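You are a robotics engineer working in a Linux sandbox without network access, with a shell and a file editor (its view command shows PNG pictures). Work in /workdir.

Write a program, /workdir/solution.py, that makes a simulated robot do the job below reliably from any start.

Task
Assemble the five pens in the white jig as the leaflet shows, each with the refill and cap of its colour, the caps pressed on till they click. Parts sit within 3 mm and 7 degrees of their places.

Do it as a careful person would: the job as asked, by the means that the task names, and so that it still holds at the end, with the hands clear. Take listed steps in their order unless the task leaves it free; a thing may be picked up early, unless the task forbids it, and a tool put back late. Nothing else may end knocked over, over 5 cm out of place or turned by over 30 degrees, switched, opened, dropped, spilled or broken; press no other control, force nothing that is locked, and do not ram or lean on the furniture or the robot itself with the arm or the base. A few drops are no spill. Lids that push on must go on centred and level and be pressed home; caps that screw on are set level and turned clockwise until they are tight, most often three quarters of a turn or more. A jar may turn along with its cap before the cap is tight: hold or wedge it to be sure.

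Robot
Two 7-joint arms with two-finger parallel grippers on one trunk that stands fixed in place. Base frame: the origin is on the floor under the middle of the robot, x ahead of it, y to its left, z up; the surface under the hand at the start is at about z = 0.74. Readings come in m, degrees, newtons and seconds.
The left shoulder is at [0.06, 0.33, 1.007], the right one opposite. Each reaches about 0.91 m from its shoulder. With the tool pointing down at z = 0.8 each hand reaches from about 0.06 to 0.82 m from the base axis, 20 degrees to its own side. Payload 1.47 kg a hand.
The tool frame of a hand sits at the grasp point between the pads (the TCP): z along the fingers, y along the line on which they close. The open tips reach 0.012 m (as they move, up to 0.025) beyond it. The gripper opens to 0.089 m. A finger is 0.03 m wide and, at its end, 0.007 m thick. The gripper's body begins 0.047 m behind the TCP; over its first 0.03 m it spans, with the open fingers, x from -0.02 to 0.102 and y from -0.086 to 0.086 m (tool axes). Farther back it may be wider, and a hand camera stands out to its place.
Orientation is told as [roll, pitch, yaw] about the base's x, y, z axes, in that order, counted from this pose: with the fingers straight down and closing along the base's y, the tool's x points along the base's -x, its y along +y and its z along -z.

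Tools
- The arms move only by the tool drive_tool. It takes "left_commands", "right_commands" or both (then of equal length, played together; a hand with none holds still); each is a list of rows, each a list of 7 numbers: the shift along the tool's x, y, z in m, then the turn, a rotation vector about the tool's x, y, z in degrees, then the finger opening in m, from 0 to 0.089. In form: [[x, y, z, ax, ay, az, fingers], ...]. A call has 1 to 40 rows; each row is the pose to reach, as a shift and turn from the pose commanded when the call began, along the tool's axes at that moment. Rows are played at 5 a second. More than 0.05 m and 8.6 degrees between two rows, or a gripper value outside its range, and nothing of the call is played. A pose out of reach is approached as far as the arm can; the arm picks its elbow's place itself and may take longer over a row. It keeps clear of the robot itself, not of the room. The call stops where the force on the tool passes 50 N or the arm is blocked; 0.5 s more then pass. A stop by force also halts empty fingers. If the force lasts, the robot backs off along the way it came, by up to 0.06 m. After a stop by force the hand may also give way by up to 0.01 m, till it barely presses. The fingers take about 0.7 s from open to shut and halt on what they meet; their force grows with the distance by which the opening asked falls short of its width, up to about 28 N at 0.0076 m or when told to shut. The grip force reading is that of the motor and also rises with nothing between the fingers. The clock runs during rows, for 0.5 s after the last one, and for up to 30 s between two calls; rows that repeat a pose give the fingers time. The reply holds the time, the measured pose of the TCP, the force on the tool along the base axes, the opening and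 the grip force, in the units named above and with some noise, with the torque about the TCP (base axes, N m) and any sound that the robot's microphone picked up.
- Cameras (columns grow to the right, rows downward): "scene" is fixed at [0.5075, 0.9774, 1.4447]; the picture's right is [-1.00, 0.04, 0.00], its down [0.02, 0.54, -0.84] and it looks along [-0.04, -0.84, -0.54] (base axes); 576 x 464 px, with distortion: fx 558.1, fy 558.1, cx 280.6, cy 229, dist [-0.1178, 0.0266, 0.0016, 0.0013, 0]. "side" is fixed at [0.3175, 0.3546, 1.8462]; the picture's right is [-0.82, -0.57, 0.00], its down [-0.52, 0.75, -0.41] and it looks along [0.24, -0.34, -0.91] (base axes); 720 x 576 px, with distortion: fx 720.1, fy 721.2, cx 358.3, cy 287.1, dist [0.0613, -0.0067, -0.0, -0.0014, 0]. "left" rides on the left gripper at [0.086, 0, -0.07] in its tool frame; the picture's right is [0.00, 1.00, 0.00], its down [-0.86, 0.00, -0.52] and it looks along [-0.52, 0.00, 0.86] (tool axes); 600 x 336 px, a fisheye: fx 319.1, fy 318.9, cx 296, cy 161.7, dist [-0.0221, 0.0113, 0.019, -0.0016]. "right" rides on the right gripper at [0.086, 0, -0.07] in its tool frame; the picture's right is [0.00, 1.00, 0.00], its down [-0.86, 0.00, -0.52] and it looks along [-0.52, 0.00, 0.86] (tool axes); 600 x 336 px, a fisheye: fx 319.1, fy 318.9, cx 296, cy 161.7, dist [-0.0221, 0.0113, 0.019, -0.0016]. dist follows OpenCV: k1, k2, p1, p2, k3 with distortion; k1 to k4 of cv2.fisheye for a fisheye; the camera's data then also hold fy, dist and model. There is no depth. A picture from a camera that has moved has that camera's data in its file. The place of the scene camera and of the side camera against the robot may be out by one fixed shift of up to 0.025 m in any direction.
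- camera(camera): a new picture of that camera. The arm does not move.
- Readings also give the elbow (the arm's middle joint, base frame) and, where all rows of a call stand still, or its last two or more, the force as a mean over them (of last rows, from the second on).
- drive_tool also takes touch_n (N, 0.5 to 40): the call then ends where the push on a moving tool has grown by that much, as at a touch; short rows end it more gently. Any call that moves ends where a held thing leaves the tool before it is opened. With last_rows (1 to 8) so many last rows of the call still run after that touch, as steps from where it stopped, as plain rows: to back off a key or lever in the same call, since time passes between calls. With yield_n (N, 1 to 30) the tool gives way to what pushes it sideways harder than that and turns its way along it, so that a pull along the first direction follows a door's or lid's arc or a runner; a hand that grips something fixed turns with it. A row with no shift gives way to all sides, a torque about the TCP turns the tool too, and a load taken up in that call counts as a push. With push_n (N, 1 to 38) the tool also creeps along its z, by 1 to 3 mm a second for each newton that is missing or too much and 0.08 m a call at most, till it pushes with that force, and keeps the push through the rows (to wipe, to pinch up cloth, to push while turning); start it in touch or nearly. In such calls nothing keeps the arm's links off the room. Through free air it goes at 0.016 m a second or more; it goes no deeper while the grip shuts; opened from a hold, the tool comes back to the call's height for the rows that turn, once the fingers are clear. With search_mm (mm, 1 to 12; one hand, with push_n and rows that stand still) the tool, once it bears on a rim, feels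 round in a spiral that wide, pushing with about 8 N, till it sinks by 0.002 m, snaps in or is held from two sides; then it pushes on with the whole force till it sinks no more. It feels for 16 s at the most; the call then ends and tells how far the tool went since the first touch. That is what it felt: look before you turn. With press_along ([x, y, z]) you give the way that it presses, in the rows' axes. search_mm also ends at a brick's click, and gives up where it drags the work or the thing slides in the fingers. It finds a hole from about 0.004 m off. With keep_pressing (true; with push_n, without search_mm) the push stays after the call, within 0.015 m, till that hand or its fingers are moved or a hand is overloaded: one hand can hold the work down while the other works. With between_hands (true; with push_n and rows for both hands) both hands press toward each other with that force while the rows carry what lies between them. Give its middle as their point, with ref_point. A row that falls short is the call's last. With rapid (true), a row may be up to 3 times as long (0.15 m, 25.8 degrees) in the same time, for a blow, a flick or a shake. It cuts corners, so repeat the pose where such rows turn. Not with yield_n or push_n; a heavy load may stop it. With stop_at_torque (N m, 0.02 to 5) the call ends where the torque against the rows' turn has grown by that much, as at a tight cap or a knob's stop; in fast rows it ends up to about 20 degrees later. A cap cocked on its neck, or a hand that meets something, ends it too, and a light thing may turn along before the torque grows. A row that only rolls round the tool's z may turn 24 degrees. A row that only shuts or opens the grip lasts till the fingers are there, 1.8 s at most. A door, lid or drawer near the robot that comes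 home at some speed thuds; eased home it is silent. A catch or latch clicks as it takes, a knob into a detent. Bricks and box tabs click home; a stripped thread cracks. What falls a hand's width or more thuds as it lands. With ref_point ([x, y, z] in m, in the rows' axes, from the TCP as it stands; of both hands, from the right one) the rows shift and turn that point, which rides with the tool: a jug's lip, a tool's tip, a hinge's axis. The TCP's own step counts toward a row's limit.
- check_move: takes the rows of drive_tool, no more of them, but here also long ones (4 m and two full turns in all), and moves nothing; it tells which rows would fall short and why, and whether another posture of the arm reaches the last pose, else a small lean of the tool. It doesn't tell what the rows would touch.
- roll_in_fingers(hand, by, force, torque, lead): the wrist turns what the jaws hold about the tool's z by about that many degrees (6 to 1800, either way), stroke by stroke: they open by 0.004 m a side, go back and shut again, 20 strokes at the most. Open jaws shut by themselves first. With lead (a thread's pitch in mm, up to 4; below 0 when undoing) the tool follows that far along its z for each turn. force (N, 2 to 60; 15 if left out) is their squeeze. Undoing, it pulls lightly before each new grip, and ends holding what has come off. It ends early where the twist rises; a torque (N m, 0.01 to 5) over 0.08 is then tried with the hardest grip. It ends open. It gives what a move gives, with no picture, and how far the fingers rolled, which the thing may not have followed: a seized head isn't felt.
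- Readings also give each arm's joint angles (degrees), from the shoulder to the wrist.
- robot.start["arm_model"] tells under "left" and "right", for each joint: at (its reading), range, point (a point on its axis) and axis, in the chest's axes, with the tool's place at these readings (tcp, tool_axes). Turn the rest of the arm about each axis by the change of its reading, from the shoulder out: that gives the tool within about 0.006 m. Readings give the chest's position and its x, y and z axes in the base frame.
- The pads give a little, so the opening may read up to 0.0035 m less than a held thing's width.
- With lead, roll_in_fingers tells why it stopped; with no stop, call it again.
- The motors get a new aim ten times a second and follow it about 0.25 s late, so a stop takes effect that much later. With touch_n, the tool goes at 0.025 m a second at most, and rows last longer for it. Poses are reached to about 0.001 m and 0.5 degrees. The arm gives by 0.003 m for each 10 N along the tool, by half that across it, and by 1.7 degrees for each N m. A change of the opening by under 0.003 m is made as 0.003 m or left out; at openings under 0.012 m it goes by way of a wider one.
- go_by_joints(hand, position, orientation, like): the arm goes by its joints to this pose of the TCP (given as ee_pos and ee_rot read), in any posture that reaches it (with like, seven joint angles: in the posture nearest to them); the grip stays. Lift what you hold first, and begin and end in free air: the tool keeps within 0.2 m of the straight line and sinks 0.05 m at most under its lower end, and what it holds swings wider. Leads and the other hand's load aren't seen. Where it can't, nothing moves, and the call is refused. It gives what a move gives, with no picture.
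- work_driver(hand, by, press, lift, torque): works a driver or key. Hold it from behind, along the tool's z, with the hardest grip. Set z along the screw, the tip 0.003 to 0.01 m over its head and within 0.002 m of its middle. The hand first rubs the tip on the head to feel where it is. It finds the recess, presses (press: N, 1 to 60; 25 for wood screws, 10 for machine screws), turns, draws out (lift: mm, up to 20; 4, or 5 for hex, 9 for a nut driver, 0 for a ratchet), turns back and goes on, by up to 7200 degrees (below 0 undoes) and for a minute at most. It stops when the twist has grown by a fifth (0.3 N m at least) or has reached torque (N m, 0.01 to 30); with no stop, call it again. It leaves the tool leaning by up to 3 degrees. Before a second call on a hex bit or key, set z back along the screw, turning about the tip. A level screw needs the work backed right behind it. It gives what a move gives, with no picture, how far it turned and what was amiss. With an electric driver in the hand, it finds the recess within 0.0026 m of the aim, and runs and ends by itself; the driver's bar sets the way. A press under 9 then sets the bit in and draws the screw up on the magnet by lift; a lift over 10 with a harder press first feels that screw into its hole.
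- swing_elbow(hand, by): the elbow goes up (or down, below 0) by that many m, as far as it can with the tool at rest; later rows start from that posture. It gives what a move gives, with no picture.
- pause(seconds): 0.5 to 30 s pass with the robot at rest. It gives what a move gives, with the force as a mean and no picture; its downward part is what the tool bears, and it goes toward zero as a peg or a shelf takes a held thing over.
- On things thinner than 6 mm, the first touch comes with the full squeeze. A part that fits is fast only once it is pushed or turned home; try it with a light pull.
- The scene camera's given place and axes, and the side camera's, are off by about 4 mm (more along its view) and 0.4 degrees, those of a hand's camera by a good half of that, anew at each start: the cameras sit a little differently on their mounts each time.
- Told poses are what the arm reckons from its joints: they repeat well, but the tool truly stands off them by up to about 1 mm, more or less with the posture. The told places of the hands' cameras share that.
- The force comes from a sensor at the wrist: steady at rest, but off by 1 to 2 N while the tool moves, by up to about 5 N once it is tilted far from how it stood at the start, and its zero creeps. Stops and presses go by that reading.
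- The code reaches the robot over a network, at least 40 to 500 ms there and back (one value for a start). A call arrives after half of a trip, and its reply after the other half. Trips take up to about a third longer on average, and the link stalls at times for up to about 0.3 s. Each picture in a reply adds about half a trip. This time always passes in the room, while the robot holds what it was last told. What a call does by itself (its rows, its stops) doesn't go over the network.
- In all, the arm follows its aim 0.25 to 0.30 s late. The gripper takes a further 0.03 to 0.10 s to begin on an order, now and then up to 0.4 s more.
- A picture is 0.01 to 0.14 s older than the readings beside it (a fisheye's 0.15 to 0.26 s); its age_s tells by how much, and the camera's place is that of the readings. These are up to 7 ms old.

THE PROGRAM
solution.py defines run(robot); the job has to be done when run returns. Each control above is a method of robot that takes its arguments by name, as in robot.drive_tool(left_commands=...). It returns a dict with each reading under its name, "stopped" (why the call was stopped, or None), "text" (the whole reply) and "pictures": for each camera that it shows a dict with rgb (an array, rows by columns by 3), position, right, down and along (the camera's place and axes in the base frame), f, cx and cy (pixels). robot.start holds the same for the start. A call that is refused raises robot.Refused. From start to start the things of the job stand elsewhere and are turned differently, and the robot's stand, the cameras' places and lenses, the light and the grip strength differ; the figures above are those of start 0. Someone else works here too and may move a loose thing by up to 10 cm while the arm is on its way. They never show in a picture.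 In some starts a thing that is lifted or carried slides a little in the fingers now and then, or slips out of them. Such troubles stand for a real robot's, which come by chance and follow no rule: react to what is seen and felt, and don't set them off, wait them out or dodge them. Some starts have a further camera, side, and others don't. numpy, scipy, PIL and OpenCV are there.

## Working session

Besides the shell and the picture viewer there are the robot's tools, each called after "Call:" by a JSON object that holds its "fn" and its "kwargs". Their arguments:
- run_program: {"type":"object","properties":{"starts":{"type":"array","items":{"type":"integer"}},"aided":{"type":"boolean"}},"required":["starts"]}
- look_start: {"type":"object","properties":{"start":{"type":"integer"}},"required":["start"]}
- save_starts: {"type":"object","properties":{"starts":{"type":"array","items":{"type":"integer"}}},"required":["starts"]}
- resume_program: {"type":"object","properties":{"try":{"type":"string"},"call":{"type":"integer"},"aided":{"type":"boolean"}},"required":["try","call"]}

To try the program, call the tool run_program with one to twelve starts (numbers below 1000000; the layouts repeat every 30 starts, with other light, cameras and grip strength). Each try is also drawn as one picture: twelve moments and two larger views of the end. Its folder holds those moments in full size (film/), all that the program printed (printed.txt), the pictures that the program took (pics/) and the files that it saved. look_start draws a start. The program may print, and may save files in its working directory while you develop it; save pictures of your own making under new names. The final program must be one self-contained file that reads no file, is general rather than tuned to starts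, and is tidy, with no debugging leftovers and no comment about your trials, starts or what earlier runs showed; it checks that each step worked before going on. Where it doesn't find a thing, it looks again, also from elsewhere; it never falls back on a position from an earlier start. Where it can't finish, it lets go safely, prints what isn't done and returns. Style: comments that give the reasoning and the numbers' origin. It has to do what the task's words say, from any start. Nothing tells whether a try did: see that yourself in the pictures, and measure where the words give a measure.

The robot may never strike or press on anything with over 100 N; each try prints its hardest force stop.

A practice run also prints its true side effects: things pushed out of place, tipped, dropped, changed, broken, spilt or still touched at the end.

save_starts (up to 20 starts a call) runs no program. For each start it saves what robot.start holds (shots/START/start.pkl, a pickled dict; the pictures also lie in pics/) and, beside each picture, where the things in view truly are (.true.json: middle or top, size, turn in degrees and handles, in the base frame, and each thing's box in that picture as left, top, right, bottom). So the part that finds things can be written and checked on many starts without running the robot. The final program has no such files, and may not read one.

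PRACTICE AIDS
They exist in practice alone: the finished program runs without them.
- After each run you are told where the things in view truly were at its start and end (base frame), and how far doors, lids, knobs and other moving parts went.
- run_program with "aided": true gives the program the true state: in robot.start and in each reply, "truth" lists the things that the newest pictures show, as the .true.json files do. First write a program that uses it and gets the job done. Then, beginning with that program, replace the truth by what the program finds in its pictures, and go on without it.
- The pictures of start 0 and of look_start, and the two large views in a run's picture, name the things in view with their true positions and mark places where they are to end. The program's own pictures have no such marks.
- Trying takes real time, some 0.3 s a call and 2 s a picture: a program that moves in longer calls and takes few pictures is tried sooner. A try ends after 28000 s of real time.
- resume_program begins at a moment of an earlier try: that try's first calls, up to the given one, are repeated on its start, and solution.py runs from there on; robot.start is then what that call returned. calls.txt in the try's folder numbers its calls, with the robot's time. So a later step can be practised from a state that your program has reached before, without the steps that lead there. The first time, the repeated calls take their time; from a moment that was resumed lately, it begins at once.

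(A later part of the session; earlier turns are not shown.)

Call:
{"fn": "run_program", "kwargs": {"starts": [76,83,85,86,87,88,89,90,91,93,94,95], "aided": true}}

```text
start 76: the program ran to its end; ended at 1377 s after 689 calls; force stops 0; side effects: none; picture: runs/030_start76/film.png
truly, at the start (base frame, m): pen barrel middle [0.591, 0.209, 0.789], turned -95.0 degrees; pen refill middle [0.507, 0.162, 0.795], turned -95.0 degrees; centre ring middle [0.582, -0.194, 0.768], turned -127.0 degrees; pen barrel middle [0.471, 0.219, 0.789], turned -95.0 degrees; pen refill middle [0.627, 0.152, 0.795], turned -95.0 degrees; centre ring middle [0.614, -0.218, 0.768], turned -127.0 degrees; pen barrel middle [0.631, 0.205, 0.789], turned -95.0 degrees; pen refill middle [0.547, 0.159, 0.795], turned -95.0 degrees; centre ring middle [0.646, -0.242, 0.768], turned -127.0 degrees; pen barrel middle [0.511, 0.215, 0.789], turned -95.0 degrees; pen refill middle [0.467, 0.166, 0.795], turned -95.0 degrees; centre ring middle [0.678, -0.266, 0.768], turned -127.0 degrees; pen barrel middle [0.551, 0.212, 0.789], turned -95.0 degrees; pen refill middle [0.588, 0.156, 0.795], turned -95.0 degrees; centre ring middle [0.71, -0.29, 0.768], turned -127.0 degrees; pen cap middle [0.616, -0.284, 0.784], turned -127.0 degrees
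truly, at the end (base frame, m): pen barrel middle [0.638, 0.06, 0.789], turned -114.0 degrees; pen refill middle [0.638, 0.059, 0.813], turned -84.0 degrees; centre ring middle [0.638, 0.06, 0.82], turned -92.0 degrees; pen barrel middle [0.638, 0.02, 0.789], turned -105.0 degrees; pen refill middle [0.638, 0.021, 0.813], turned -103.0 degrees; centre ring middle [0.638, 0.02, 0.82], turned -171.0 degrees; pen barrel middle [0.638, -0.02, 0.789], turned -116.0 degrees; pen refill middle [0.638, -0.02, 0.813], turned -103.0 degrees; centre ring middle [0.638, -0.02, 0.82], turned -168.0 degrees; pen barrel middle [0.638, -0.06, 0.789], turned -99.0 degrees; pen refill middle [0.638, -0.06, 0.813], turned -86.0 degrees; centre ring middle [0.638, -0.06, 0.82], turned -106.0 degrees; pen barrel middle [0.638, -0.1, 0.789], turned -125.0 degrees; pen refill middle [0.639, -0.1, 0.813], turned -6.0 degrees; centre ring middle [0.638, -0.099, 0.82], turned -77.0 degrees; pen cap middle [0.639, 0.06, 0.855], turned -90.0 degrees
All five pens are assembled. [v176]

start 83: the program ran to its end; ended at 2632 s after 1111 calls; force stops 0; side effects: none; picture: runs/030_start83/film.png
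truly, at the start (base frame, m): pen barrel middle [0.495, 0.24, 0.789], turned -87.0 degrees; pen refill middle [0.418, 0.183, 0.795], turned -87.0 degrees; centre ring middle [0.489, -0.19, 0.768], turned -90.0 degrees; pen barrel middle [0.375, 0.234, 0.789], turned -87.0 degrees; pen refill middle [0.538, 0.189, 0.795], turned -87.0 degrees; centre ring middle [0.529, -0.191, 0.768], turned -90.0 degrees; pen barrel middle [0.535, 0.242, 0.789], turned -87.0 degrees; pen refill middle [0.458, 0.185, 0.795], turned -87.0 degrees; centre ring middle [0.569, -0.191, 0.768], turned -90.0 degrees; pen barrel middle [0.415, 0.236, 0.789], turned -87.0 degrees; pen refill middle [0.378, 0.181, 0.795], turned -87.0 degrees; centre ring middle [0.609, -0.191, 0.768], turned -90.0 degrees; pen barrel middle [0.455, 0.238, 0.789], turned -87.0 degrees; pen refill middle [0.498, 0.187, 0.795], turned -87.0 degrees; centre ring middle [0.649, -0.191, 0.768], turned -90.0 degrees; pen cap middle [0.571, -0.243, 0.784], turned -90.0 degrees
truly, at the end (base frame, m): pen barrel middle [0.539, 0.11, 0.789], turned -101.0 degrees; pen refill middle [0.539, 0.11, 0.813], turned -102.0 degrees; centre ring middle [0.538, 0.11, 0.82], turned -99.0 degrees; pen barrel middle [0.538, 0.07, 0.789], turned -97.0 degrees; pen refill middle [0.538, 0.07, 0.813], turned -13.0 degrees; centre ring middle [0.538, 0.07, 0.82], turned 108.0 degrees; pen barrel middle [0.538, 0.03, 0.789], turned -109.0 degrees; pen refill middle [0.538, 0.03, 0.813], turned -74.0 degrees; centre ring middle [0.538, 0.03, 0.82], turned -83.0 degrees; pen barrel middle [0.538, -0.01, 0.789], turned -97.0 degrees; pen refill middle [0.538, -0.01, 0.813], turned -104.0 degrees; centre ring middle [0.538, -0.01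, 0.82], turned -112.0 degrees; pen barrel middle [0.538, -0.05, 0.789], turned -112.0 degrees; pen refill middle [0.539, -0.05, 0.813], turned -101.0 degrees; centre ring middle [0.538, -0.05, 0.82], turned -113.0 degrees; pen cap middle [0.54, 0.11, 0.855], turned -89.0 degrees
All five pens are assembled. [v312]

start 85: the program ran to its end; ended at 1547 s after 688 calls; force stops 0; side effects: none; picture: runs/030_start85/film.png
truly, at the start (base frame, m): pen barrel middle [0.485, 0.194, 0.789], turned -128.0 degrees; pen refill middle [0.39, 0.201, 0.795], turned -128.0 degrees; centre ring middle [0.484, -0.223, 0.768], turned -92.0 degrees; pen barrel middle [0.391, 0.268, 0.789], turned -128.0 degrees; pen refill middle [0.485, 0.128, 0.795], turned -128.0 degrees; centre ring middle [0.524, -0.225, 0.768], turned -92.0 degrees; pen barrel middle [0.517, 0.17, 0.789], turned -128.0 degrees; pen refill middle [0.422, 0.177, 0.795], turned -128.0 degrees; centre ring middle [0.564, -0.227, 0.768], turned -92.0 degrees; pen barrel middle [0.422, 0.243, 0.789], turned -128.0 degrees; pen refill middle [0.358, 0.226, 0.795], turned -128.0 degrees; centre ring middle [0.604, -0.228, 0.768], turned -92.0 degrees; pen barrel middle [0.454, 0.219, 0.789], turned -128.0 degrees; pen refill middle [0.454, 0.152, 0.795], turned -128.0 degrees; centre ring middle [0.644, -0.23, 0.768], turned -92.0 degrees; pen cap middle [0.563, -0.279, 0.784], turned -92.0 degrees
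truly, at the end (base frame, m): pen barrel middle [0.538, 0.06, 0.789], turned -150.0 degrees; pen refill middle [0.538, 0.059, 0.813], turned -121.0 degrees; centre ring middle [0.538, 0.06, 0.82], turned -77.0 degrees; pen barrel middle [0.538, 0.02, 0.789], turned -144.0 degrees; pen refill middle [0.538, 0.02, 0.813], turned -119.0 degrees; centre ring middle [0.538, 0.02, 0.82], turned -100.0 degrees; pen barrel middle [0.538, -0.02, 0.789], turned 172.0 degrees; pen refill middle [0.538, -0.02, 0.813], turned -163.0 degrees; centre ring middle [0.539, -0.02, 0.82], turned -100.0 degrees; pen barrel middle [0.538, -0.06, 0.789], turned -161.0 degrees; pen refill middle [0.538, -0.061, 0.813], turned -162.0 degrees; centre ring middle [0.538, -0.06, 0.82], turned -118.0 degrees; pen barrel middle [0.538, -0.1, 0.789], turned 137.0 degrees; pen refill middle [0.538, -0.1, 0.813], turned 154.0 degrees; centre ring middle [0.538, -0.099, 0.82], turned -172.0 degrees; pen cap middle [0.54, 0.06, 0.855], turned -89.0 degrees
All five pens are assembled. [v175]

start 86: the program ran to its end; ended at 1585 s after 726 calls; force stops 0; side effects: none; picture: runs/030_start86/film.png
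truly, at the start (base frame, m): pen barrel middle [0.661, 0.147, 0.789], turned -97.0 degrees; pen refill middle [0.575, 0.104, 0.795], turned -97.0 degrees; centre ring middle [0.548, -0.282, 0.768], turned -62.0 degrees; pen barrel middle [0.542, 0.162, 0.789], turned -97.0 degrees; pen refill middle [0.694, 0.089, 0.795], turned -97.0 degrees; centre ring middle [0.584, -0.263, 0.768], turned -62.0 degrees; pen barrel middle [0.701, 0.142, 0.789], turned -97.0 degrees; pen refill middle [0.615, 0.099, 0.795], turned -97.0 degrees; centre ring middle [0.619, -0.244, 0.768], turned -62.0 degrees; pen barrel middle [0.582, 0.157, 0.789], turned -97.0 degrees; pen refill middle [0.535, 0.11, 0.795], turned -97.0 degrees; centre ring middle [0.654, -0.226, 0.768], turned -62.0 degrees; pen barrel middle [0.621, 0.152, 0.789], turned -97.0 degrees; pen refill middle [0.655, 0.094, 0.795], turned -97.0 degrees; centre ring middle [0.69, -0.207, 0.768], turned -62.0 degrees; pen cap middle [0.645, -0.29, 0.784], turned -62.0 degrees
truly, at the end (base frame, m): pen barrel middle [0.638, 0.01, 0.789], turned -125.0 degrees; pen refill middle [0.639, 0.01, 0.813], turned -101.0 degrees; centre ring middle [0.638, 0.01, 0.82], turned -106.0 degrees; pen barrel middle [0.638, -0.03, 0.789], turned -114.0 degrees; pen refill middle [0.639, -0.03, 0.813], turned -103.0 degrees; centre ring middle [0.638, -0.03, 0.82], turned -105.0 degrees; pen barrel middle [0.638, -0.07, 0.789], turned -44.0 degrees; pen refill middle [0.639, -0.07, 0.813], turned -104.0 degrees; centre ring middle [0.638, -0.07, 0.82], turned -101.0 degrees; pen barrel middle [0.638, -0.11, 0.789], turned -121.0 degrees; pen refill middle [0.638, -0.11, 0.813], turned -101.0 degrees; centre ring middle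 [0.638, -0.109, 0.82], turned -167.0 degrees; pen barrel middle [0.638, -0.149, 0.789], turned -164.0 degrees; pen refill middle [0.638, -0.149, 0.813], turned -95.0 degrees; centre ring middle [0.639, -0.149, 0.82], turned -136.0 degrees; pen cap middle [0.64, 0.01, 0.855], turned -88.0 degrees
All five pens are assembled. [v174]

start 87: the program ran to its end; ended at 1623 s after 789 calls; force stops 0; side effects: none; picture: runs/030_start87/film.png
truly, at the start (base frame, m): pen barrel middle [0.667, 0.227, 0.789], turned -65.0 degrees; pen refill middle [0.617, 0.145, 0.795], turned -65.0 degrees; centre ring middle [0.613, -0.217, 0.768], turned -84.0 degrees; pen barrel middle [0.558, 0.177, 0.789], turned -65.0 degrees; pen refill middle [0.726, 0.196, 0.795], turned -65.0 degrees; centre ring middle [0.652, -0.213, 0.768], turned -84.0 degrees; pen barrel middle [0.704, 0.244, 0.789], turned -65.0 degrees; pen refill middle [0.653, 0.162, 0.795], turned -65.0 degrees; centre ring middle [0.692, -0.208, 0.768], turned -84.0 degrees; pen barrel middle [0.595, 0.194, 0.789], turned -65.0 degrees; pen refill middle [0.58, 0.129, 0.795], turned -65.0 degrees; centre ring middle [0.732, -0.204, 0.768], turned -84.0 degrees; pen barrel middle [0.631, 0.21, 0.789], turned -65.0 degrees; pen refill middle [0.69, 0.179, 0.795], turned -65.0 degrees; centre ring middle [0.772, -0.199, 0.768], turned -84.0 degrees; pen cap middle [0.699, -0.26, 0.784], turned -84.0 degrees
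truly, at the end (base frame, m): pen barrel middle [0.688, 0.06, 0.789], turned -84.0 degrees; pen refill middle [0.688, 0.06, 0.813], turned -53.0 degrees; centre ring middle [0.688, 0.06, 0.82], turned -88.0 degrees; pen barrel middle [0.688, 0.02, 0.789], turned 51.0 degrees; pen refill middle [0.688, 0.02, 0.813], turned -88.0 degrees; centre ring middle [0.688, 0.02, 0.82], turned 36.0 degrees; pen barrel middle [0.688, -0.02, 0.789], turned -109.0 degrees; pen refill middle [0.687, -0.02, 0.813], turned -108.0 degrees; centre ring middle [0.687, -0.02, 0.82], turned -83.0 degrees; pen barrel middle [0.688, -0.06, 0.789], turned -42.0 degrees; pen refill middle [0.689, -0.059, 0.813], turned -97.0 degrees; centre ring middle [0.688, -0.06, 0.82], turned -61.0 degrees; pen barrel middle [0.688, -0.1, 0.789], turned -94.0 degrees; pen refill middle [0.688, -0.1, 0.813], turned -93.0 degrees; centre ring middle [0.688, -0.1, 0.82], turned -119.0 degrees; pen cap middle [0.69, 0.06, 0.855], turned -90.0 degrees
All five pens are assembled. [v202]

start 88: the program ran to its end; ended at 1893 s after 979 calls; force stops 0; side effects: none; picture: runs/030_start88/film.png
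truly, at the start (base frame, m): pen barrel middle [0.681, 0.198, 0.789], turned -65.0 degrees; pen refill middle [0.631, 0.116, 0.795], turned -65.0 degrees; centre ring middle [0.601, -0.277, 0.768], turned -77.0 degrees; pen barrel middle [0.572, 0.147, 0.789], turned -65.0 degrees; pen refill middle [0.74, 0.167, 0.795], turned -65.0 degrees; centre ring middle [0.64, -0.268, 0.768], turned -77.0 degrees; pen barrel middle [0.717, 0.214, 0.789], turned -65.0 degrees; pen refill middle [0.667, 0.133, 0.795], turned -65.0 degrees; centre ring middle [0.679, -0.259, 0.768], turned -77.0 degrees; pen barrel middle [0.608, 0.164, 0.789], turned -65.0 degrees; pen refill middle [0.594, 0.099, 0.795], turned -65.0 degrees; centre ring middle [0.718, -0.25, 0.768], turned -77.0 degrees; pen barrel middle [0.644, 0.181, 0.789], turned -65.0 degrees; pen refill middle [0.704, 0.15, 0.795], turned -65.0 degrees; centre ring middle [0.757, -0.241, 0.768], turned -77.0 degrees; pen cap middle [0.692, -0.31, 0.784], turned -77.0 degrees
truly, at the end (base frame, m): pen barrel middle [0.688, 0.01, 0.789], turned 155.0 degrees; pen refill middle [0.688, 0.01, 0.813], turned -48.0 degrees; centre ring middle [0.688, 0.01, 0.82], turned -84.0 degrees; pen barrel middle [0.688, -0.03, 0.789], turned -72.0 degrees; pen refill middle [0.688, -0.03, 0.813], turned -83.0 degrees; centre ring middle [0.688, -0.03, 0.82], turned -77.0 degrees; pen barrel middle [0.688, -0.069, 0.789], turned -143.0 degrees; pen refill middle [0.688, -0.07, 0.813], turned -82.0 degrees; centre ring middle [0.688, -0.069, 0.82], turned -166.0 degrees; pen barrel middle [0.688, -0.11, 0.789], turned -76.0 degrees; pen refill middle [0.688, -0.11, 0.813], turned -51.0 degrees; centre ring middle [0.688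, -0.11, 0.82], turned -96.0 degrees; pen barrel middle [0.688, -0.15, 0.789], turned -117.0 degrees; pen refill middle [0.689, -0.15, 0.813], turned -92.0 degrees; centre ring middle [0.689, -0.15, 0.82], turned -103.0 degrees; pen cap middle [0.689, 0.01, 0.855], turned -91.0 degrees
Not done: pen 1 does not stand true. [v258]

start 89: the program ran to its end; ended at 1463 s after 682 calls; force stops 0; side effects: none; picture: runs/030_start89/film.png
truly, at the start (base frame, m): pen barrel middle [0.626, 0.185, 0.789], turned -124.0 degrees; pen refill middle [0.53, 0.186, 0.795], turned -124.0 degrees; centre ring middle [0.388, -0.199, 0.768], turned -118.0 degrees; pen barrel middle [0.527, 0.253, 0.789], turned -124.0 degrees; pen refill middle [0.63, 0.119, 0.795], turned -124.0 degrees; centre ring middle [0.424, -0.218, 0.768], turned -118.0 degrees; pen barrel middle [0.659, 0.163, 0.789], turned -124.0 degrees; pen refill middle [0.563, 0.164, 0.795], turned -124.0 degrees; centre ring middle [0.459, -0.237, 0.768], turned -118.0 degrees; pen barrel middle [0.56, 0.23, 0.789], turned -124.0 degrees; pen refill middle [0.497, 0.209, 0.795], turned -124.0 degrees; centre ring middle [0.494, -0.255, 0.768], turned -118.0 degrees; pen barrel middle [0.593, 0.208, 0.789], turned -124.0 degrees; pen refill middle [0.597, 0.141, 0.795], turned -124.0 degrees; centre ring middle [0.53, -0.274, 0.768], turned -118.0 degrees; pen cap middle [0.436, -0.283, 0.784], turned -118.0 degrees
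truly, at the end (base frame, m): pen barrel middle [0.538, 0.01, 0.789], turned -126.0 degrees; pen refill middle [0.539, 0.01, 0.813], turned -53.0 degrees; centre ring middle [0.539, 0.011, 0.82], turned -101.0 degrees; pen barrel middle [0.538, -0.03, 0.789], turned -141.0 degrees; pen refill middle [0.538, -0.03, 0.813], turned -106.0 degrees; centre ring middle [0.538, -0.03, 0.82], turned -160.0 degrees; pen barrel middle [0.538, -0.07, 0.789], turned -149.0 degrees; pen refill middle [0.539, -0.071, 0.813], turned -147.0 degrees; centre ring middle [0.023, 0.174, 0.054], turned -150.0 degrees; pen barrel middle [0.538, -0.11, 0.789], turned -157.0 degrees; pen refill middle [0.538, -0.11, 0.813], turned -146.0 degrees; centre ring middle [0.539, -0.11, 0.82], turned -94.0 degrees; pen barrel middle [0.539, -0.15, 0.789], turned -8.0 degrees; pen refill middle [0.538, -0.15, 0.813], turned -151.0 degrees; centre ring middle [0.539, -0.15, 0.82], turned -80.0 degrees; pen cap middle [0.54, 0.01, 0.855], turned -92.0 degrees
Searched everywhere for the ring of pen 3. [v142]
Not done: the ring of pen 3 is not in its place. [v187]

start 90: the program ran to its end; ended at 1737 s after 713 calls; force stops 0; side effects: none; picture: runs/030_start90/film.png
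truly, at the start (base frame, m): pen barrel middle [0.666, 0.277, 0.789], turned -78.0 degrees; pen refill middle [0.599, 0.208, 0.795], turned -78.0 degrees; centre ring middle [0.508, -0.201, 0.768], turned -92.0 degrees; pen barrel middle [0.548, 0.251, 0.789], turned -78.0 degrees; pen refill middle [0.717, 0.234, 0.795], turned -78.0 degrees; centre ring middle [0.548, -0.202, 0.768], turned -92.0 degrees; pen barrel middle [0.705, 0.286, 0.789], turned -78.0 degrees; pen refill middle [0.638, 0.217, 0.795], turned -78.0 degrees; centre ring middle [0.588, -0.203, 0.768], turned -92.0 degrees; pen barrel middle [0.587, 0.26, 0.789], turned -78.0 degrees; pen refill middle [0.56, 0.2, 0.795], turned -78.0 degrees; centre ring middle [0.628, -0.205, 0.768], turned -92.0 degrees; pen barrel middle [0.627, 0.269, 0.789], turned -78.0 degrees; pen refill middle [0.678, 0.226, 0.795], turned -78.0 degrees; centre ring middle [0.668, -0.206, 0.768], turned -92.0 degrees; pen cap middle [0.588, -0.255, 0.784], turned -92.0 degrees
truly, at the end (base frame, m): pen barrel middle [0.638, 0.06, 0.789], turned -91.0 degrees; pen refill middle [0.638, 0.06, 0.813], turned -88.0 degrees; centre ring middle [0.638, 0.06, 0.82], turned -105.0 degrees; pen barrel middle [0.638, 0.02, 0.789], turned -91.0 degrees; pen refill middle [0.638, 0.02, 0.813], turned 27.0 degrees; centre ring middle [0.638, 0.02, 0.82], turned -106.0 degrees; pen barrel middle [0.638, -0.02, 0.789], turned -36.0 degrees; pen refill middle [0.639, -0.019, 0.813], turned -95.0 degrees; centre ring middle [0.638, -0.02, 0.82], turned -95.0 degrees; pen barrel middle [0.638, -0.059, 0.789], turned -136.0 degrees; pen refill middle [0.639, -0.059, 0.813], turned -136.0 degrees; centre ring middle [0.638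, -0.059, 0.82], turned -152.0 degrees; pen barrel middle [0.639, -0.1, 0.789], turned 80.0 degrees; pen refill middle [0.638, -0.099, 0.813], turned -100.0 degrees; centre ring middle [0.638, -0.099, 0.82], turned -65.0 degrees; pen cap middle [0.639, 0.06, 0.855], turned -90.0 degrees
All five pens are assembled. [v182]

start 91: the program ran to its end; ended at 1715 s after 799 calls; force stops 0; side effects: none; picture: runs/030_start91/film.png
truly, at the start (base frame, m): pen barrel middle [0.633, 0.294, 0.789], turned -88.0 degrees; pen refill middle [0.555, 0.238, 0.795], turned -88.0 degrees; centre ring middle [0.567, -0.097, 0.768], turned -90.0 degrees; pen barrel middle [0.513, 0.29, 0.789], turned -88.0 degrees; pen refill middle [0.675, 0.242, 0.795], turned -88.0 degrees; centre ring middle [0.607, -0.097, 0.768], turned -90.0 degrees; pen barrel middle [0.673, 0.295, 0.789], turned -88.0 degrees; pen refill middle [0.595, 0.239, 0.795], turned -88.0 degrees; centre ring middle [0.647, -0.097, 0.768], turned -90.0 degrees; pen barrel middle [0.553, 0.291, 0.789], turned -88.0 degrees; pen refill middle [0.515, 0.237, 0.795], turned -88.0 degrees; centre ring middle [0.687, -0.097, 0.768], turned -90.0 degrees; pen barrel middle [0.593, 0.292, 0.789], turned -88.0 degrees; pen refill middle [0.636, 0.241, 0.795], turned -88.0 degrees; centre ring middle [0.727, -0.096, 0.768], turned -90.0 degrees; pen cap middle [0.649, -0.149, 0.784], turned -90.0 degrees
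truly, at the end (base frame, m): pen barrel middle [0.638, 0.16, 0.789], turned -95.0 degrees; pen refill middle [0.638, 0.16, 0.813], turned 9.0 degrees; centre ring middle [0.638, 0.16, 0.82], turned -91.0 degrees; pen barrel middle [0.638, 0.12, 0.789], turned -105.0 degrees; pen refill middle [0.638, 0.12, 0.813], turned -109.0 degrees; centre ring middle [0.638, 0.12, 0.82], turned 32.0 degrees; pen barrel middle [0.638, 0.08, 0.789], turned -105.0 degrees; pen refill middle [0.638, 0.08, 0.813], turned -112.0 degrees; centre ring middle [0.638, 0.08, 0.82], turned -49.0 degrees; pen barrel middle [0.638, 0.04, 0.789], turned 83.0 degrees; pen refill middle [0.638, 0.04, 0.813], turned -90.0 degrees; centre ring middle [0.638, 0.04, 0.82], turned 90.0 degrees; pen barrel middle [0.638, 0.0, 0.789], turned -115.0 degrees; pen refill middle [0.638, 0.0, 0.813], turned -120.0 degrees; centre ring middle [0.637, 0.0, 0.82], turned -113.0 degrees; pen cap middle [0.639, 0.16, 0.855], turned -88.0 degrees
All five pens are assembled. [v207]

start 93: the program ran to its end; ended at 1677 s after 770 calls; force stops 0; side effects: none; picture: runs/030_start93/film.png
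truly, at the start (base frame, m): pen barrel middle [0.563, 0.204, 0.789], turned -77.0 degrees; pen refill middle [0.498, 0.135, 0.795], turned -77.0 degrees; centre ring middle [0.412, -0.237, 0.768], turned -86.0 degrees; pen barrel middle [0.446, 0.177, 0.789], turned -77.0 degrees; pen refill middle [0.615, 0.162, 0.795], turned -77.0 degrees; centre ring middle [0.452, -0.234, 0.768], turned -86.0 degrees; pen barrel middle [0.602, 0.214, 0.789], turned -77.0 degrees; pen refill middle [0.537, 0.144, 0.795], turned -77.0 degrees; centre ring middle [0.492, -0.23, 0.768], turned -86.0 degrees; pen barrel middle [0.485, 0.186, 0.789], turned -77.0 degrees; pen refill middle [0.459, 0.125, 0.795], turned -77.0 degrees; centre ring middle [0.532, -0.227, 0.768], turned -86.0 degrees; pen barrel middle [0.524, 0.195, 0.789], turned -77.0 degrees; pen refill middle [0.576, 0.153, 0.795], turned -77.0 degrees; centre ring middle [0.572, -0.224, 0.768], turned -86.0 degrees; pen cap middle [0.497, -0.282, 0.784], turned -86.0 degrees
truly, at the end (base frame, m): pen barrel middle [0.588, 0.06, 0.789], turned -89.0 degrees; pen refill middle [0.587, 0.06, 0.813], turned -66.0 degrees; centre ring middle [0.586, 0.061, 0.82], turned -95.0 degrees; pen barrel middle [0.588, 0.02, 0.789], turned -158.0 degrees; pen refill middle [0.588, 0.02, 0.813], turned -102.0 degrees; centre ring middle [0.588, 0.021, 0.82], turned -105.0 degrees; pen barrel middle [0.588, -0.02, 0.789], turned -94.0 degrees; pen refill middle [0.588, -0.02, 0.813], turned -95.0 degrees; centre ring middle [0.588, -0.02, 0.82], turned -153.0 degrees; pen barrel middle [0.588, -0.06, 0.789], turned -100.0 degrees; pen refill middle [0.589, -0.06, 0.813], turned -92.0 degrees; centre ring middle [0.588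, -0.06, 0.82], turned -104.0 degrees; pen barrel middle [0.588, -0.1, 0.789], turned -95.0 degrees; pen refill middle [0.587, -0.1, 0.813], turned -94.0 degrees; centre ring middle [0.588, -0.1, 0.82], turned -75.0 degrees; pen cap middle [0.587, 0.061, 0.855], turned -90.0 degrees
All five pens are assembled. [v216]

start 94: the program ran to its end; ended at 1342 s after 663 calls; force stops 0; side effects: none; picture: runs/030_start94/film.png
truly, at the start (base frame, m): pen barrel middle [0.655, 0.18, 0.789], turned -91.0 degrees; pen refill middle [0.574, 0.128, 0.795], turned -91.0 degrees; centre ring middle [0.526, -0.301, 0.768], turned -77.0 degrees; pen barrel middle [0.535, 0.181, 0.789], turned -91.0 degrees; pen refill middle [0.694, 0.126, 0.795], turned -91.0 degrees; centre ring middle [0.565, -0.292, 0.768], turned -77.0 degrees; pen barrel middle [0.695, 0.179, 0.789], turned -91.0 degrees; pen refill middle [0.614, 0.127, 0.795], turned -91.0 degrees; centre ring middle [0.604, -0.283, 0.768], turned -77.0 degrees; pen barrel middle [0.575, 0.181, 0.789], turned -91.0 degrees; pen refill middle [0.534, 0.128, 0.795], turned -91.0 degrees; centre ring middle [0.643, -0.274, 0.768], turned -77.0 degrees; pen barrel middle [0.615, 0.18, 0.789], turned -91.0 degrees; pen refill middle [0.655, 0.127, 0.795], turned -91.0 degrees; centre ring middle [0.682, -0.265, 0.768], turned -77.0 degrees; pen cap middle [0.617, -0.333, 0.784], turned -77.0 degrees
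truly, at the end (base frame, m): pen barrel middle [0.638, 0.01, 0.789], turned -106.0 degrees; pen refill middle [0.638, 0.01, 0.813], turned -91.0 degrees; centre ring middle [0.638, 0.01, 0.82], turned -100.0 degrees; pen barrel middle [0.638, -0.03, 0.789], turned -103.0 degrees; pen refill middle [0.639, -0.03, 0.813], turned -96.0 degrees; centre ring middle [0.638, -0.03, 0.82], turned -102.0 degrees; pen barrel middle [0.638, -0.069, 0.789], turned -117.0 degrees; pen refill middle [0.638, -0.07, 0.813], turned 3.0 degrees; centre ring middle [0.637, -0.07, 0.82], turned -113.0 degrees; pen barrel middle [0.638, -0.109, 0.789], turned -148.0 degrees; pen refill middle [0.638, -0.109, 0.813], turned -96.0 degrees; centre ring middle [0.638, -0.109, 0.82], turned -102.0 degrees; pen barrel middle [0.638, -0.15, 0.789], turned -117.0 degrees; pen refill middle [0.639, -0.15, 0.813], turned -116.0 degrees; centre ring middle [0.638, -0.15, 0.82], turned -80.0 degrees; pen cap middle [0.64, 0.01, 0.855], turned -90.0 degrees
All five pens are assembled. [v178]

start 95: the program ran to its end; ended at 5434 s after 2234 calls; force stops 0; side effects: none; picture: runs/030_start95/film.png
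truly, at the start (base frame, m): pen barrel middle [0.641, 0.195, 0.789], turned -102.0 degrees; pen refill middle [0.552, 0.159, 0.795], turned -102.0 degrees; centre ring middle [0.507, -0.191, 0.768], turned -91.0 degrees; pen barrel middle [0.523, 0.219, 0.789], turned -102.0 degrees; pen refill middle [0.67, 0.135, 0.795], turned -102.0 degrees; centre ring middle [0.547, -0.192, 0.768], turned -91.0 degrees; pen barrel middle [0.68, 0.187, 0.789], turned -102.0 degrees; pen refill middle [0.591, 0.151, 0.795], turned -102.0 degrees; centre ring middle [0.587, -0.193, 0.768], turned -91.0 degrees; pen barrel middle [0.562, 0.211, 0.789], turned -102.0 degrees; pen refill middle [0.512, 0.167, 0.795], turned -102.0 degrees; centre ring middle [0.627, -0.194, 0.768], turned -91.0 degrees; pen barrel middle [0.601, 0.203, 0.789], turned -102.0 degrees; pen refill middle [0.631, 0.143, 0.795], turned -102.0 degrees; centre ring middle [0.667, -0.194, 0.768], turned -91.0 degrees; pen cap middle [0.588, -0.245, 0.784], turned -91.0 degrees
truly, at the end (base frame, m): pen barrel middle [0.538, 0.06, 0.789], turned -112.0 degrees; pen refill middle [0.538, 0.06, 0.813], turned -123.0 degrees; centre ring middle [0.538, 0.06, 0.82], turned -97.0 degrees; pen barrel middle [0.538, 0.02, 0.789], turned -89.0 degrees; pen refill middle [0.539, 0.02, 0.813], turned 56.0 degrees; centre ring middle [0.538, 0.02, 0.82], turned -87.0 degrees; pen barrel middle [0.538, -0.019, 0.789], turned -119.0 degrees; pen refill middle [0.539, -0.019, 0.813], turned -121.0 degrees; centre ring middle [0.556, -0.145, 0.744], turned -97.0 degrees; pen barrel middle [0.538, -0.06, 0.789], turned -20.0 degrees; pen refill middle [0.539, -0.06, 0.813], turned -127.0 degrees; centre ring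 middle [0.539, -0.06, 0.82], turned -106.0 degrees; pen barrel middle [0.538, -0.099, 0.789], turned -130.0 degrees; pen refill middle [0.538, -0.1, 0.813], turned -131.0 degrees; centre ring middle [0.538, -0.099, 0.82], turned -81.0 degrees; pen cap middle [0.54, 0.06, 0.855], turned -90.0 degrees
Not done: the ring of pen 3 is not in its place. [v725]
```

```bash
cd /workdir; echo == 88; awk '$1>1350' runs/030_start88/log.txt | grep -E "FORCED|TROUBLE|seek|sight_cap|twist|plan |true_up|REFUSED" | cut -c1-170 | sed 's/  */ /g' | head -30; echo == 95; grep -E "FORCED|TROUBLE|seek|shove|REFUSED|blocked|pushing|rolling|plan the ring of pen 3" runs/030_start95/log.txt | grep -A100 "DROP the ring" | cut -c1-170 | sed 's/  */ /g' | head -24; echo == 83;  grep -E "FORCED|TROUBLE|seek|shove|REFUSED|blocked|pushing|rolling" runs/030_start83/log.txt | cut -c1-150 | sed 's/  */ /g' | head -30
```

```text
== 88
1419.9 seek the cap of pen 1 -> True the cap of pen 1[loose mid [ 0.5274 -0.0655 0.747 ] ax [-1. 0.02 -0. ]]true-est [-0.4 -1.5 -1. ] tilt 90 yaw 89.0 (8.9s)
1419.9 plan the cap of pen 1 -> (16.37, left, Hold(foot [ 7.3 0. 36.5] lean 45.0 side 0.0 st 24), 0.01, -181, -50) (0.2s)
1497.8 plan the cap of pen 2 -> (11.74, right, Hold(foot [ 5.1 0. 48.4] lean 8.0 side 0.0 st 37), 0.01, -12.22, -25.37) (0.3s)
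1541.6 plan the cap of pen 4 -> (9.317, right, Hold(foot [ 5.1 0. 48.4] lean 8.0 side 0.0 st 37), 0.01, -12.13, -25.37) (0.2s)
1597.7 sight_cap the cap of pen 1 -> None CLIP -9.3 off [0.2 0.3]true-est [ 1.5 -1.1 0.5] tilt 0 yaw -99.0 (0.5s)
1597.7 plan the cap of pen 1 -> (6.224, right, Hold(foot [ 7.7 0. 48.8] lean 12.0 side 0.0 st 37), 0.01, -15, -5.749) (0.3s)
1601.8 TROUBLE the right hand did not reach [0.686 0.012 0.927]: None
1608.1 sight_cap the cap of pen 1 -> None CLIP -8.4 off [0.5 0.3]true-est [ 1.2 -1.1 0.5] tilt 0 yaw -99.0 (0.5s)
1608.1 plan the cap of pen 1 -> (8.079, right, Hold(foot [ 7.7 0. 48.8] lean 12.0 side 0.0 st 37), 0.01, 5, 13.43) (0.3s)
1611.8 TROUBLE the right hand did not reach [0.686 0.011 0.927]: None
1617.9 sight_cap the cap of pen 1 -> None CLIP -7.8 off [0.4 0.4]true-est [ 1.3 -1.2 0.5] tilt 0 yaw -99.0 (0.5s)
1617.9 plan the cap of pen 1 -> (7.901, right, Hold(foot [10.2 0. 49.1] lean 16.0 side 0.0 st 37), 0.01, -20, -12.15) (0.3s)
1621.3 TROUBLE the right hand did not reach [0.685 0.013 0.928]: None
1627.0 sight_cap the cap of pen 1 -> None CLIP -9.0 off [0.5 0.4]true-est [ 1.2 -1.2 0.5] tilt 0 yaw -99.0 (0.5s)
1627.0 plan the cap of pen 1 -> (10.85, right, Hold(foot [10.2 0. 49.1] lean 16.0 side 0.0 st 37), 0.01, -30, -20.98) (0.2s)
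1630.4 TROUBLE the right hand did not reach [0.686 0.013 0.928]: None
1636.3 sight_cap the cap of pen 1 -> None CLIP -7.6 off [0.4 0.3]true-est [ 1.3 -1.2 0.5] tilt 0 yaw -99.0 (0.5s)
1636.3 plan the cap of pen 1 -> (6.095, right, Hold(foot [ 7.7 0. 48.8] lean 12.0 side 0.0 st 37), 0.01, -5, 2.632) (0.2s)
1639.9 TROUBLE the right hand did not reach [0.686 0.011 0.927]: None
1645.9 sight_cap the cap of pen 1 -> None CLIP -8.0 off [0.3 0.3]true-est [ 1.4 -1.2 0.5] tilt 0 yaw -99.0 (0.5s)
1645.9 plan the cap of pen 1 -> (7.352, right, Hold(foot [10.2 0. 49.1] lean 16.0 side 0.0 st 37), 0.01, 0, 8.019) (0.2s)
1649.3 TROUBLE the right hand did not reach [0.685 0.011 0.928]: None
1655.2 sight_cap the cap of pen 1 -> None CLIP -8.8 off [0.4 0.4]true-est [ 1.3 -1.3 0.5] tilt 0 yaw -99.0 (0.5s)
1655.2 plan the cap of pen 1 -> (12.73, right, Hold(foot [10.2 0. 49.1] lean 16.0 side 0.0 st 37), 0.01, -30, -21.18) (0.2s)
1658.3 TROUBLE the right hand did not reach [0.685 0.013 0.928]: None
1664.0 sight_cap the cap of pen 1 -> None CLIP -8.6 off [0.4 0.4]true-est [ 1.3 -1.2 0.5] tilt 0 yaw -99.0 (0.5s)
1664.0 plan the cap of pen 1 -> (9.136, right, Hold(foot [12.7 0. 49.1] lean 20.0 side 0.0 st 37), 0.01, 0, 8.59) (0.2s)
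1667.2 TROUBLE the right hand did not reach [0.684 0.011 0.928]: None
1672.9 sight_cap the cap of pen 1 -> None CLIP -8.9 off [0.4 0.4]true-est [ 1.3 -1.2 0.5] tilt 0 yaw -99.0 (0.5s)
1672.9 plan the cap of pen 1 -> (8.802, right, Hold(foot [10.2 0. 49.1] lean 16.0 side 0.0 st 37), 0.01, -20, -11.1) (0.2s)
== 95
 663.4 FORCED DROP the ring of pen 3 1 18
 664.7 TROUBLE the ring of pen 3 has slipped out of the fingers
 707.8 seek the ring of pen 3 -> True the ring of pen 3[loose mid [ 0.5559 -0.1452 0.744 ] ax [-0. 0. 1.]]true-est [0.1 0.2 0. ] tilt 0 yaw -97.0 (6.9s)
 707.8 plan the ring of pen 3 -> (inf, None, None, None, None, None) (18.4s)
 707.8 pushing the ring of pen 3 -> None (3.1s)
 707.8 rolling the ring of pen 3 -> None (0.4s)
 707.8 TROUBLE no hand can get at the ring of pen 3
 779.2 seek the ring of pen 3 -> True the ring of pen 3[loose mid [ 0.5559 -0.1451 0.744 ] ax [-0. -0. 1.]]true-est [0.1 0.1 0. ] tilt 0 yaw -97.0 (12.2s)
 779.2 plan the ring of pen 3 -> (inf, None, None, None, None, None) (22.5s)
 779.2 rolling the ring of pen 3 -> None (0.4s)
 779.2 pushing the ring of pen 3 -> None (5.0s)
 779.2 TROUBLE no hand can get at the ring of pen 3
1286.0 seek the ring of pen 3 -> True the ring of pen 3[loose mid [ 0.5559 -0.145 0.744 ] ax [-0. 0. 1.]]true-est [ 0.1 -0. 0. ] tilt 0 yaw -97.0 (74.1s)
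1286.0 plan the ring of pen 3 -> (inf, None, None, None, None, None) (19.1s)
1286.0 pushing the ring of pen 3 -> None (3.9s)
1286.0 rolling the ring of pen 3 -> None (0.4s)
1286.0 TROUBLE no hand can get at the ring of pen 3
1364.5 seek the ring of pen 3 -> True the ring of pen 3[loose mid [ 0.5562 -0.145 0.744 ] ax [-0. 0. 1.]]true-est [-0.2 0. 0. ] tilt 0 yaw -97.0 (8.7s)
1364.5 plan the ring of pen 3 -> (inf, None, None, None, None, None) (18.7s)
1364.5 rolling the ring of pen 3 -> None (0.4s)
1364.5 pushing the ring of pen 3 -> None (2.8s)
1364.5 TROUBLE no hand can get at the ring of pen 3
1850.0 seek the ring of pen 3 -> True the ring of pen 3[loose mid [ 0.556 -0.145 0.744] ax [-0. -0. 1.]]true-est [0. 0. 0.] tilt 0 yaw -97.0 (67.0s)
1850.0 plan the ring of pen 3 -> (inf, None, None, None, None, None) (18.4s)
== 83
 211.9 FORCED DROP the barrel of pen 3 13 17
 213.2 TROUBLE the barrel of pen 3 has slipped out of the fingers
 264.2 seek the barrel of pen 3 -> True the barrel of pen 3[loose mid [0.5498 0.0413 0.8158] ax [0.4 0.32 0.86]]true-est [ 0.2 -0.3 0.2] tilt 31 yaw
 298.3 TROUBLE the fingers missed the barrel of pen 3
 410.2 seek the barrel of pen 3 -> True the barrel of pen 3[loose mid [0.55 0.0413 0.8161] ax [0.4 0.32 0.86]]true-est [-0. -0.3 -0.1] tilt 31 yaw
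 436.4 TROUBLE the fingers missed the barrel of pen 3
 774.6 seek the barrel of pen 3 -> True the barrel of pen 3[loose mid [0.5498 0.0414 0.8158] ax [0.4 0.32 0.86]]true-est [ 0.2 -0.4 0.2] tilt 31 yaw
 802.3 TROUBLE the fingers missed the barrel of pen 3
 853.2 seek the barrel of pen 3 -> True the barrel of pen 3[loose mid [0.5501 0.0414 0.8158] ax [0.4 0.32 0.86]]true-est [-0.1 -0.4 0.2] tilt 31 yaw
 886.6 TROUBLE the fingers missed the barrel of pen 3
1265.1 seek the barrel of pen 3 -> True the barrel of pen 3[loose mid [0.5514 0.042 0.8184] ax [-0.41 -0.32 -0.86]]true-est [-1.4 -1. -2.4] tilt 31 
1353.1 seek the barrel of pen 3 -> True the barrel of pen 3[loose mid [0.3741 0.0246 0.747 ] ax [1. 0. 0.]]true-est [-0.1 -0.6 0. ] tilt 90 yaw -90.0
1441.2 seek the barrel of pen 3 -> True the barrel of pen 3[loose mid [0.3772 0.0298 0.747 ] ax [-1. 0. -0.]]true-est [-0.2 -0.8 -0. ] tilt 90 yaw 90
1638.5 FORCED DROP the refill of pen 2 3 14
1639.8 TROUBLE the refill of pen 2 has slipped out of the fingers
1689.7 seek the refill of pen 2 -> True the refill of pen 2[loose mid [0.3723 0.1195 0.7427] ax [-0.91 -0.41 0. ]]true-est [ 0.7 -0.5 0.3] tilt 90 
1798.5 FORCED DROP the ring of pen 2 4 18
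1799.8 TROUBLE the ring of pen 2 has slipped out of the fingers
1876.8 seek the ring of pen 2 -> True the ring of pen 2[loose mid [ 0.5364 -0.1353 0.744 ] ax [-0. 0. 1.]]true-est [ 0.6 -0.7 0. ] tilt 180 yaw 99
2033.5 FORCED DROP the cap of pen 3 5 17
2034.9 TROUBLE the cap of pen 3 has slipped out of the fingers
2095.8 seek the cap of pen 3 -> True the cap of pen 3[loose mid [ 0.4145 -0.1386 0.747 ] ax [-0.17 -0.99 -0. ]] (8.4s)
```

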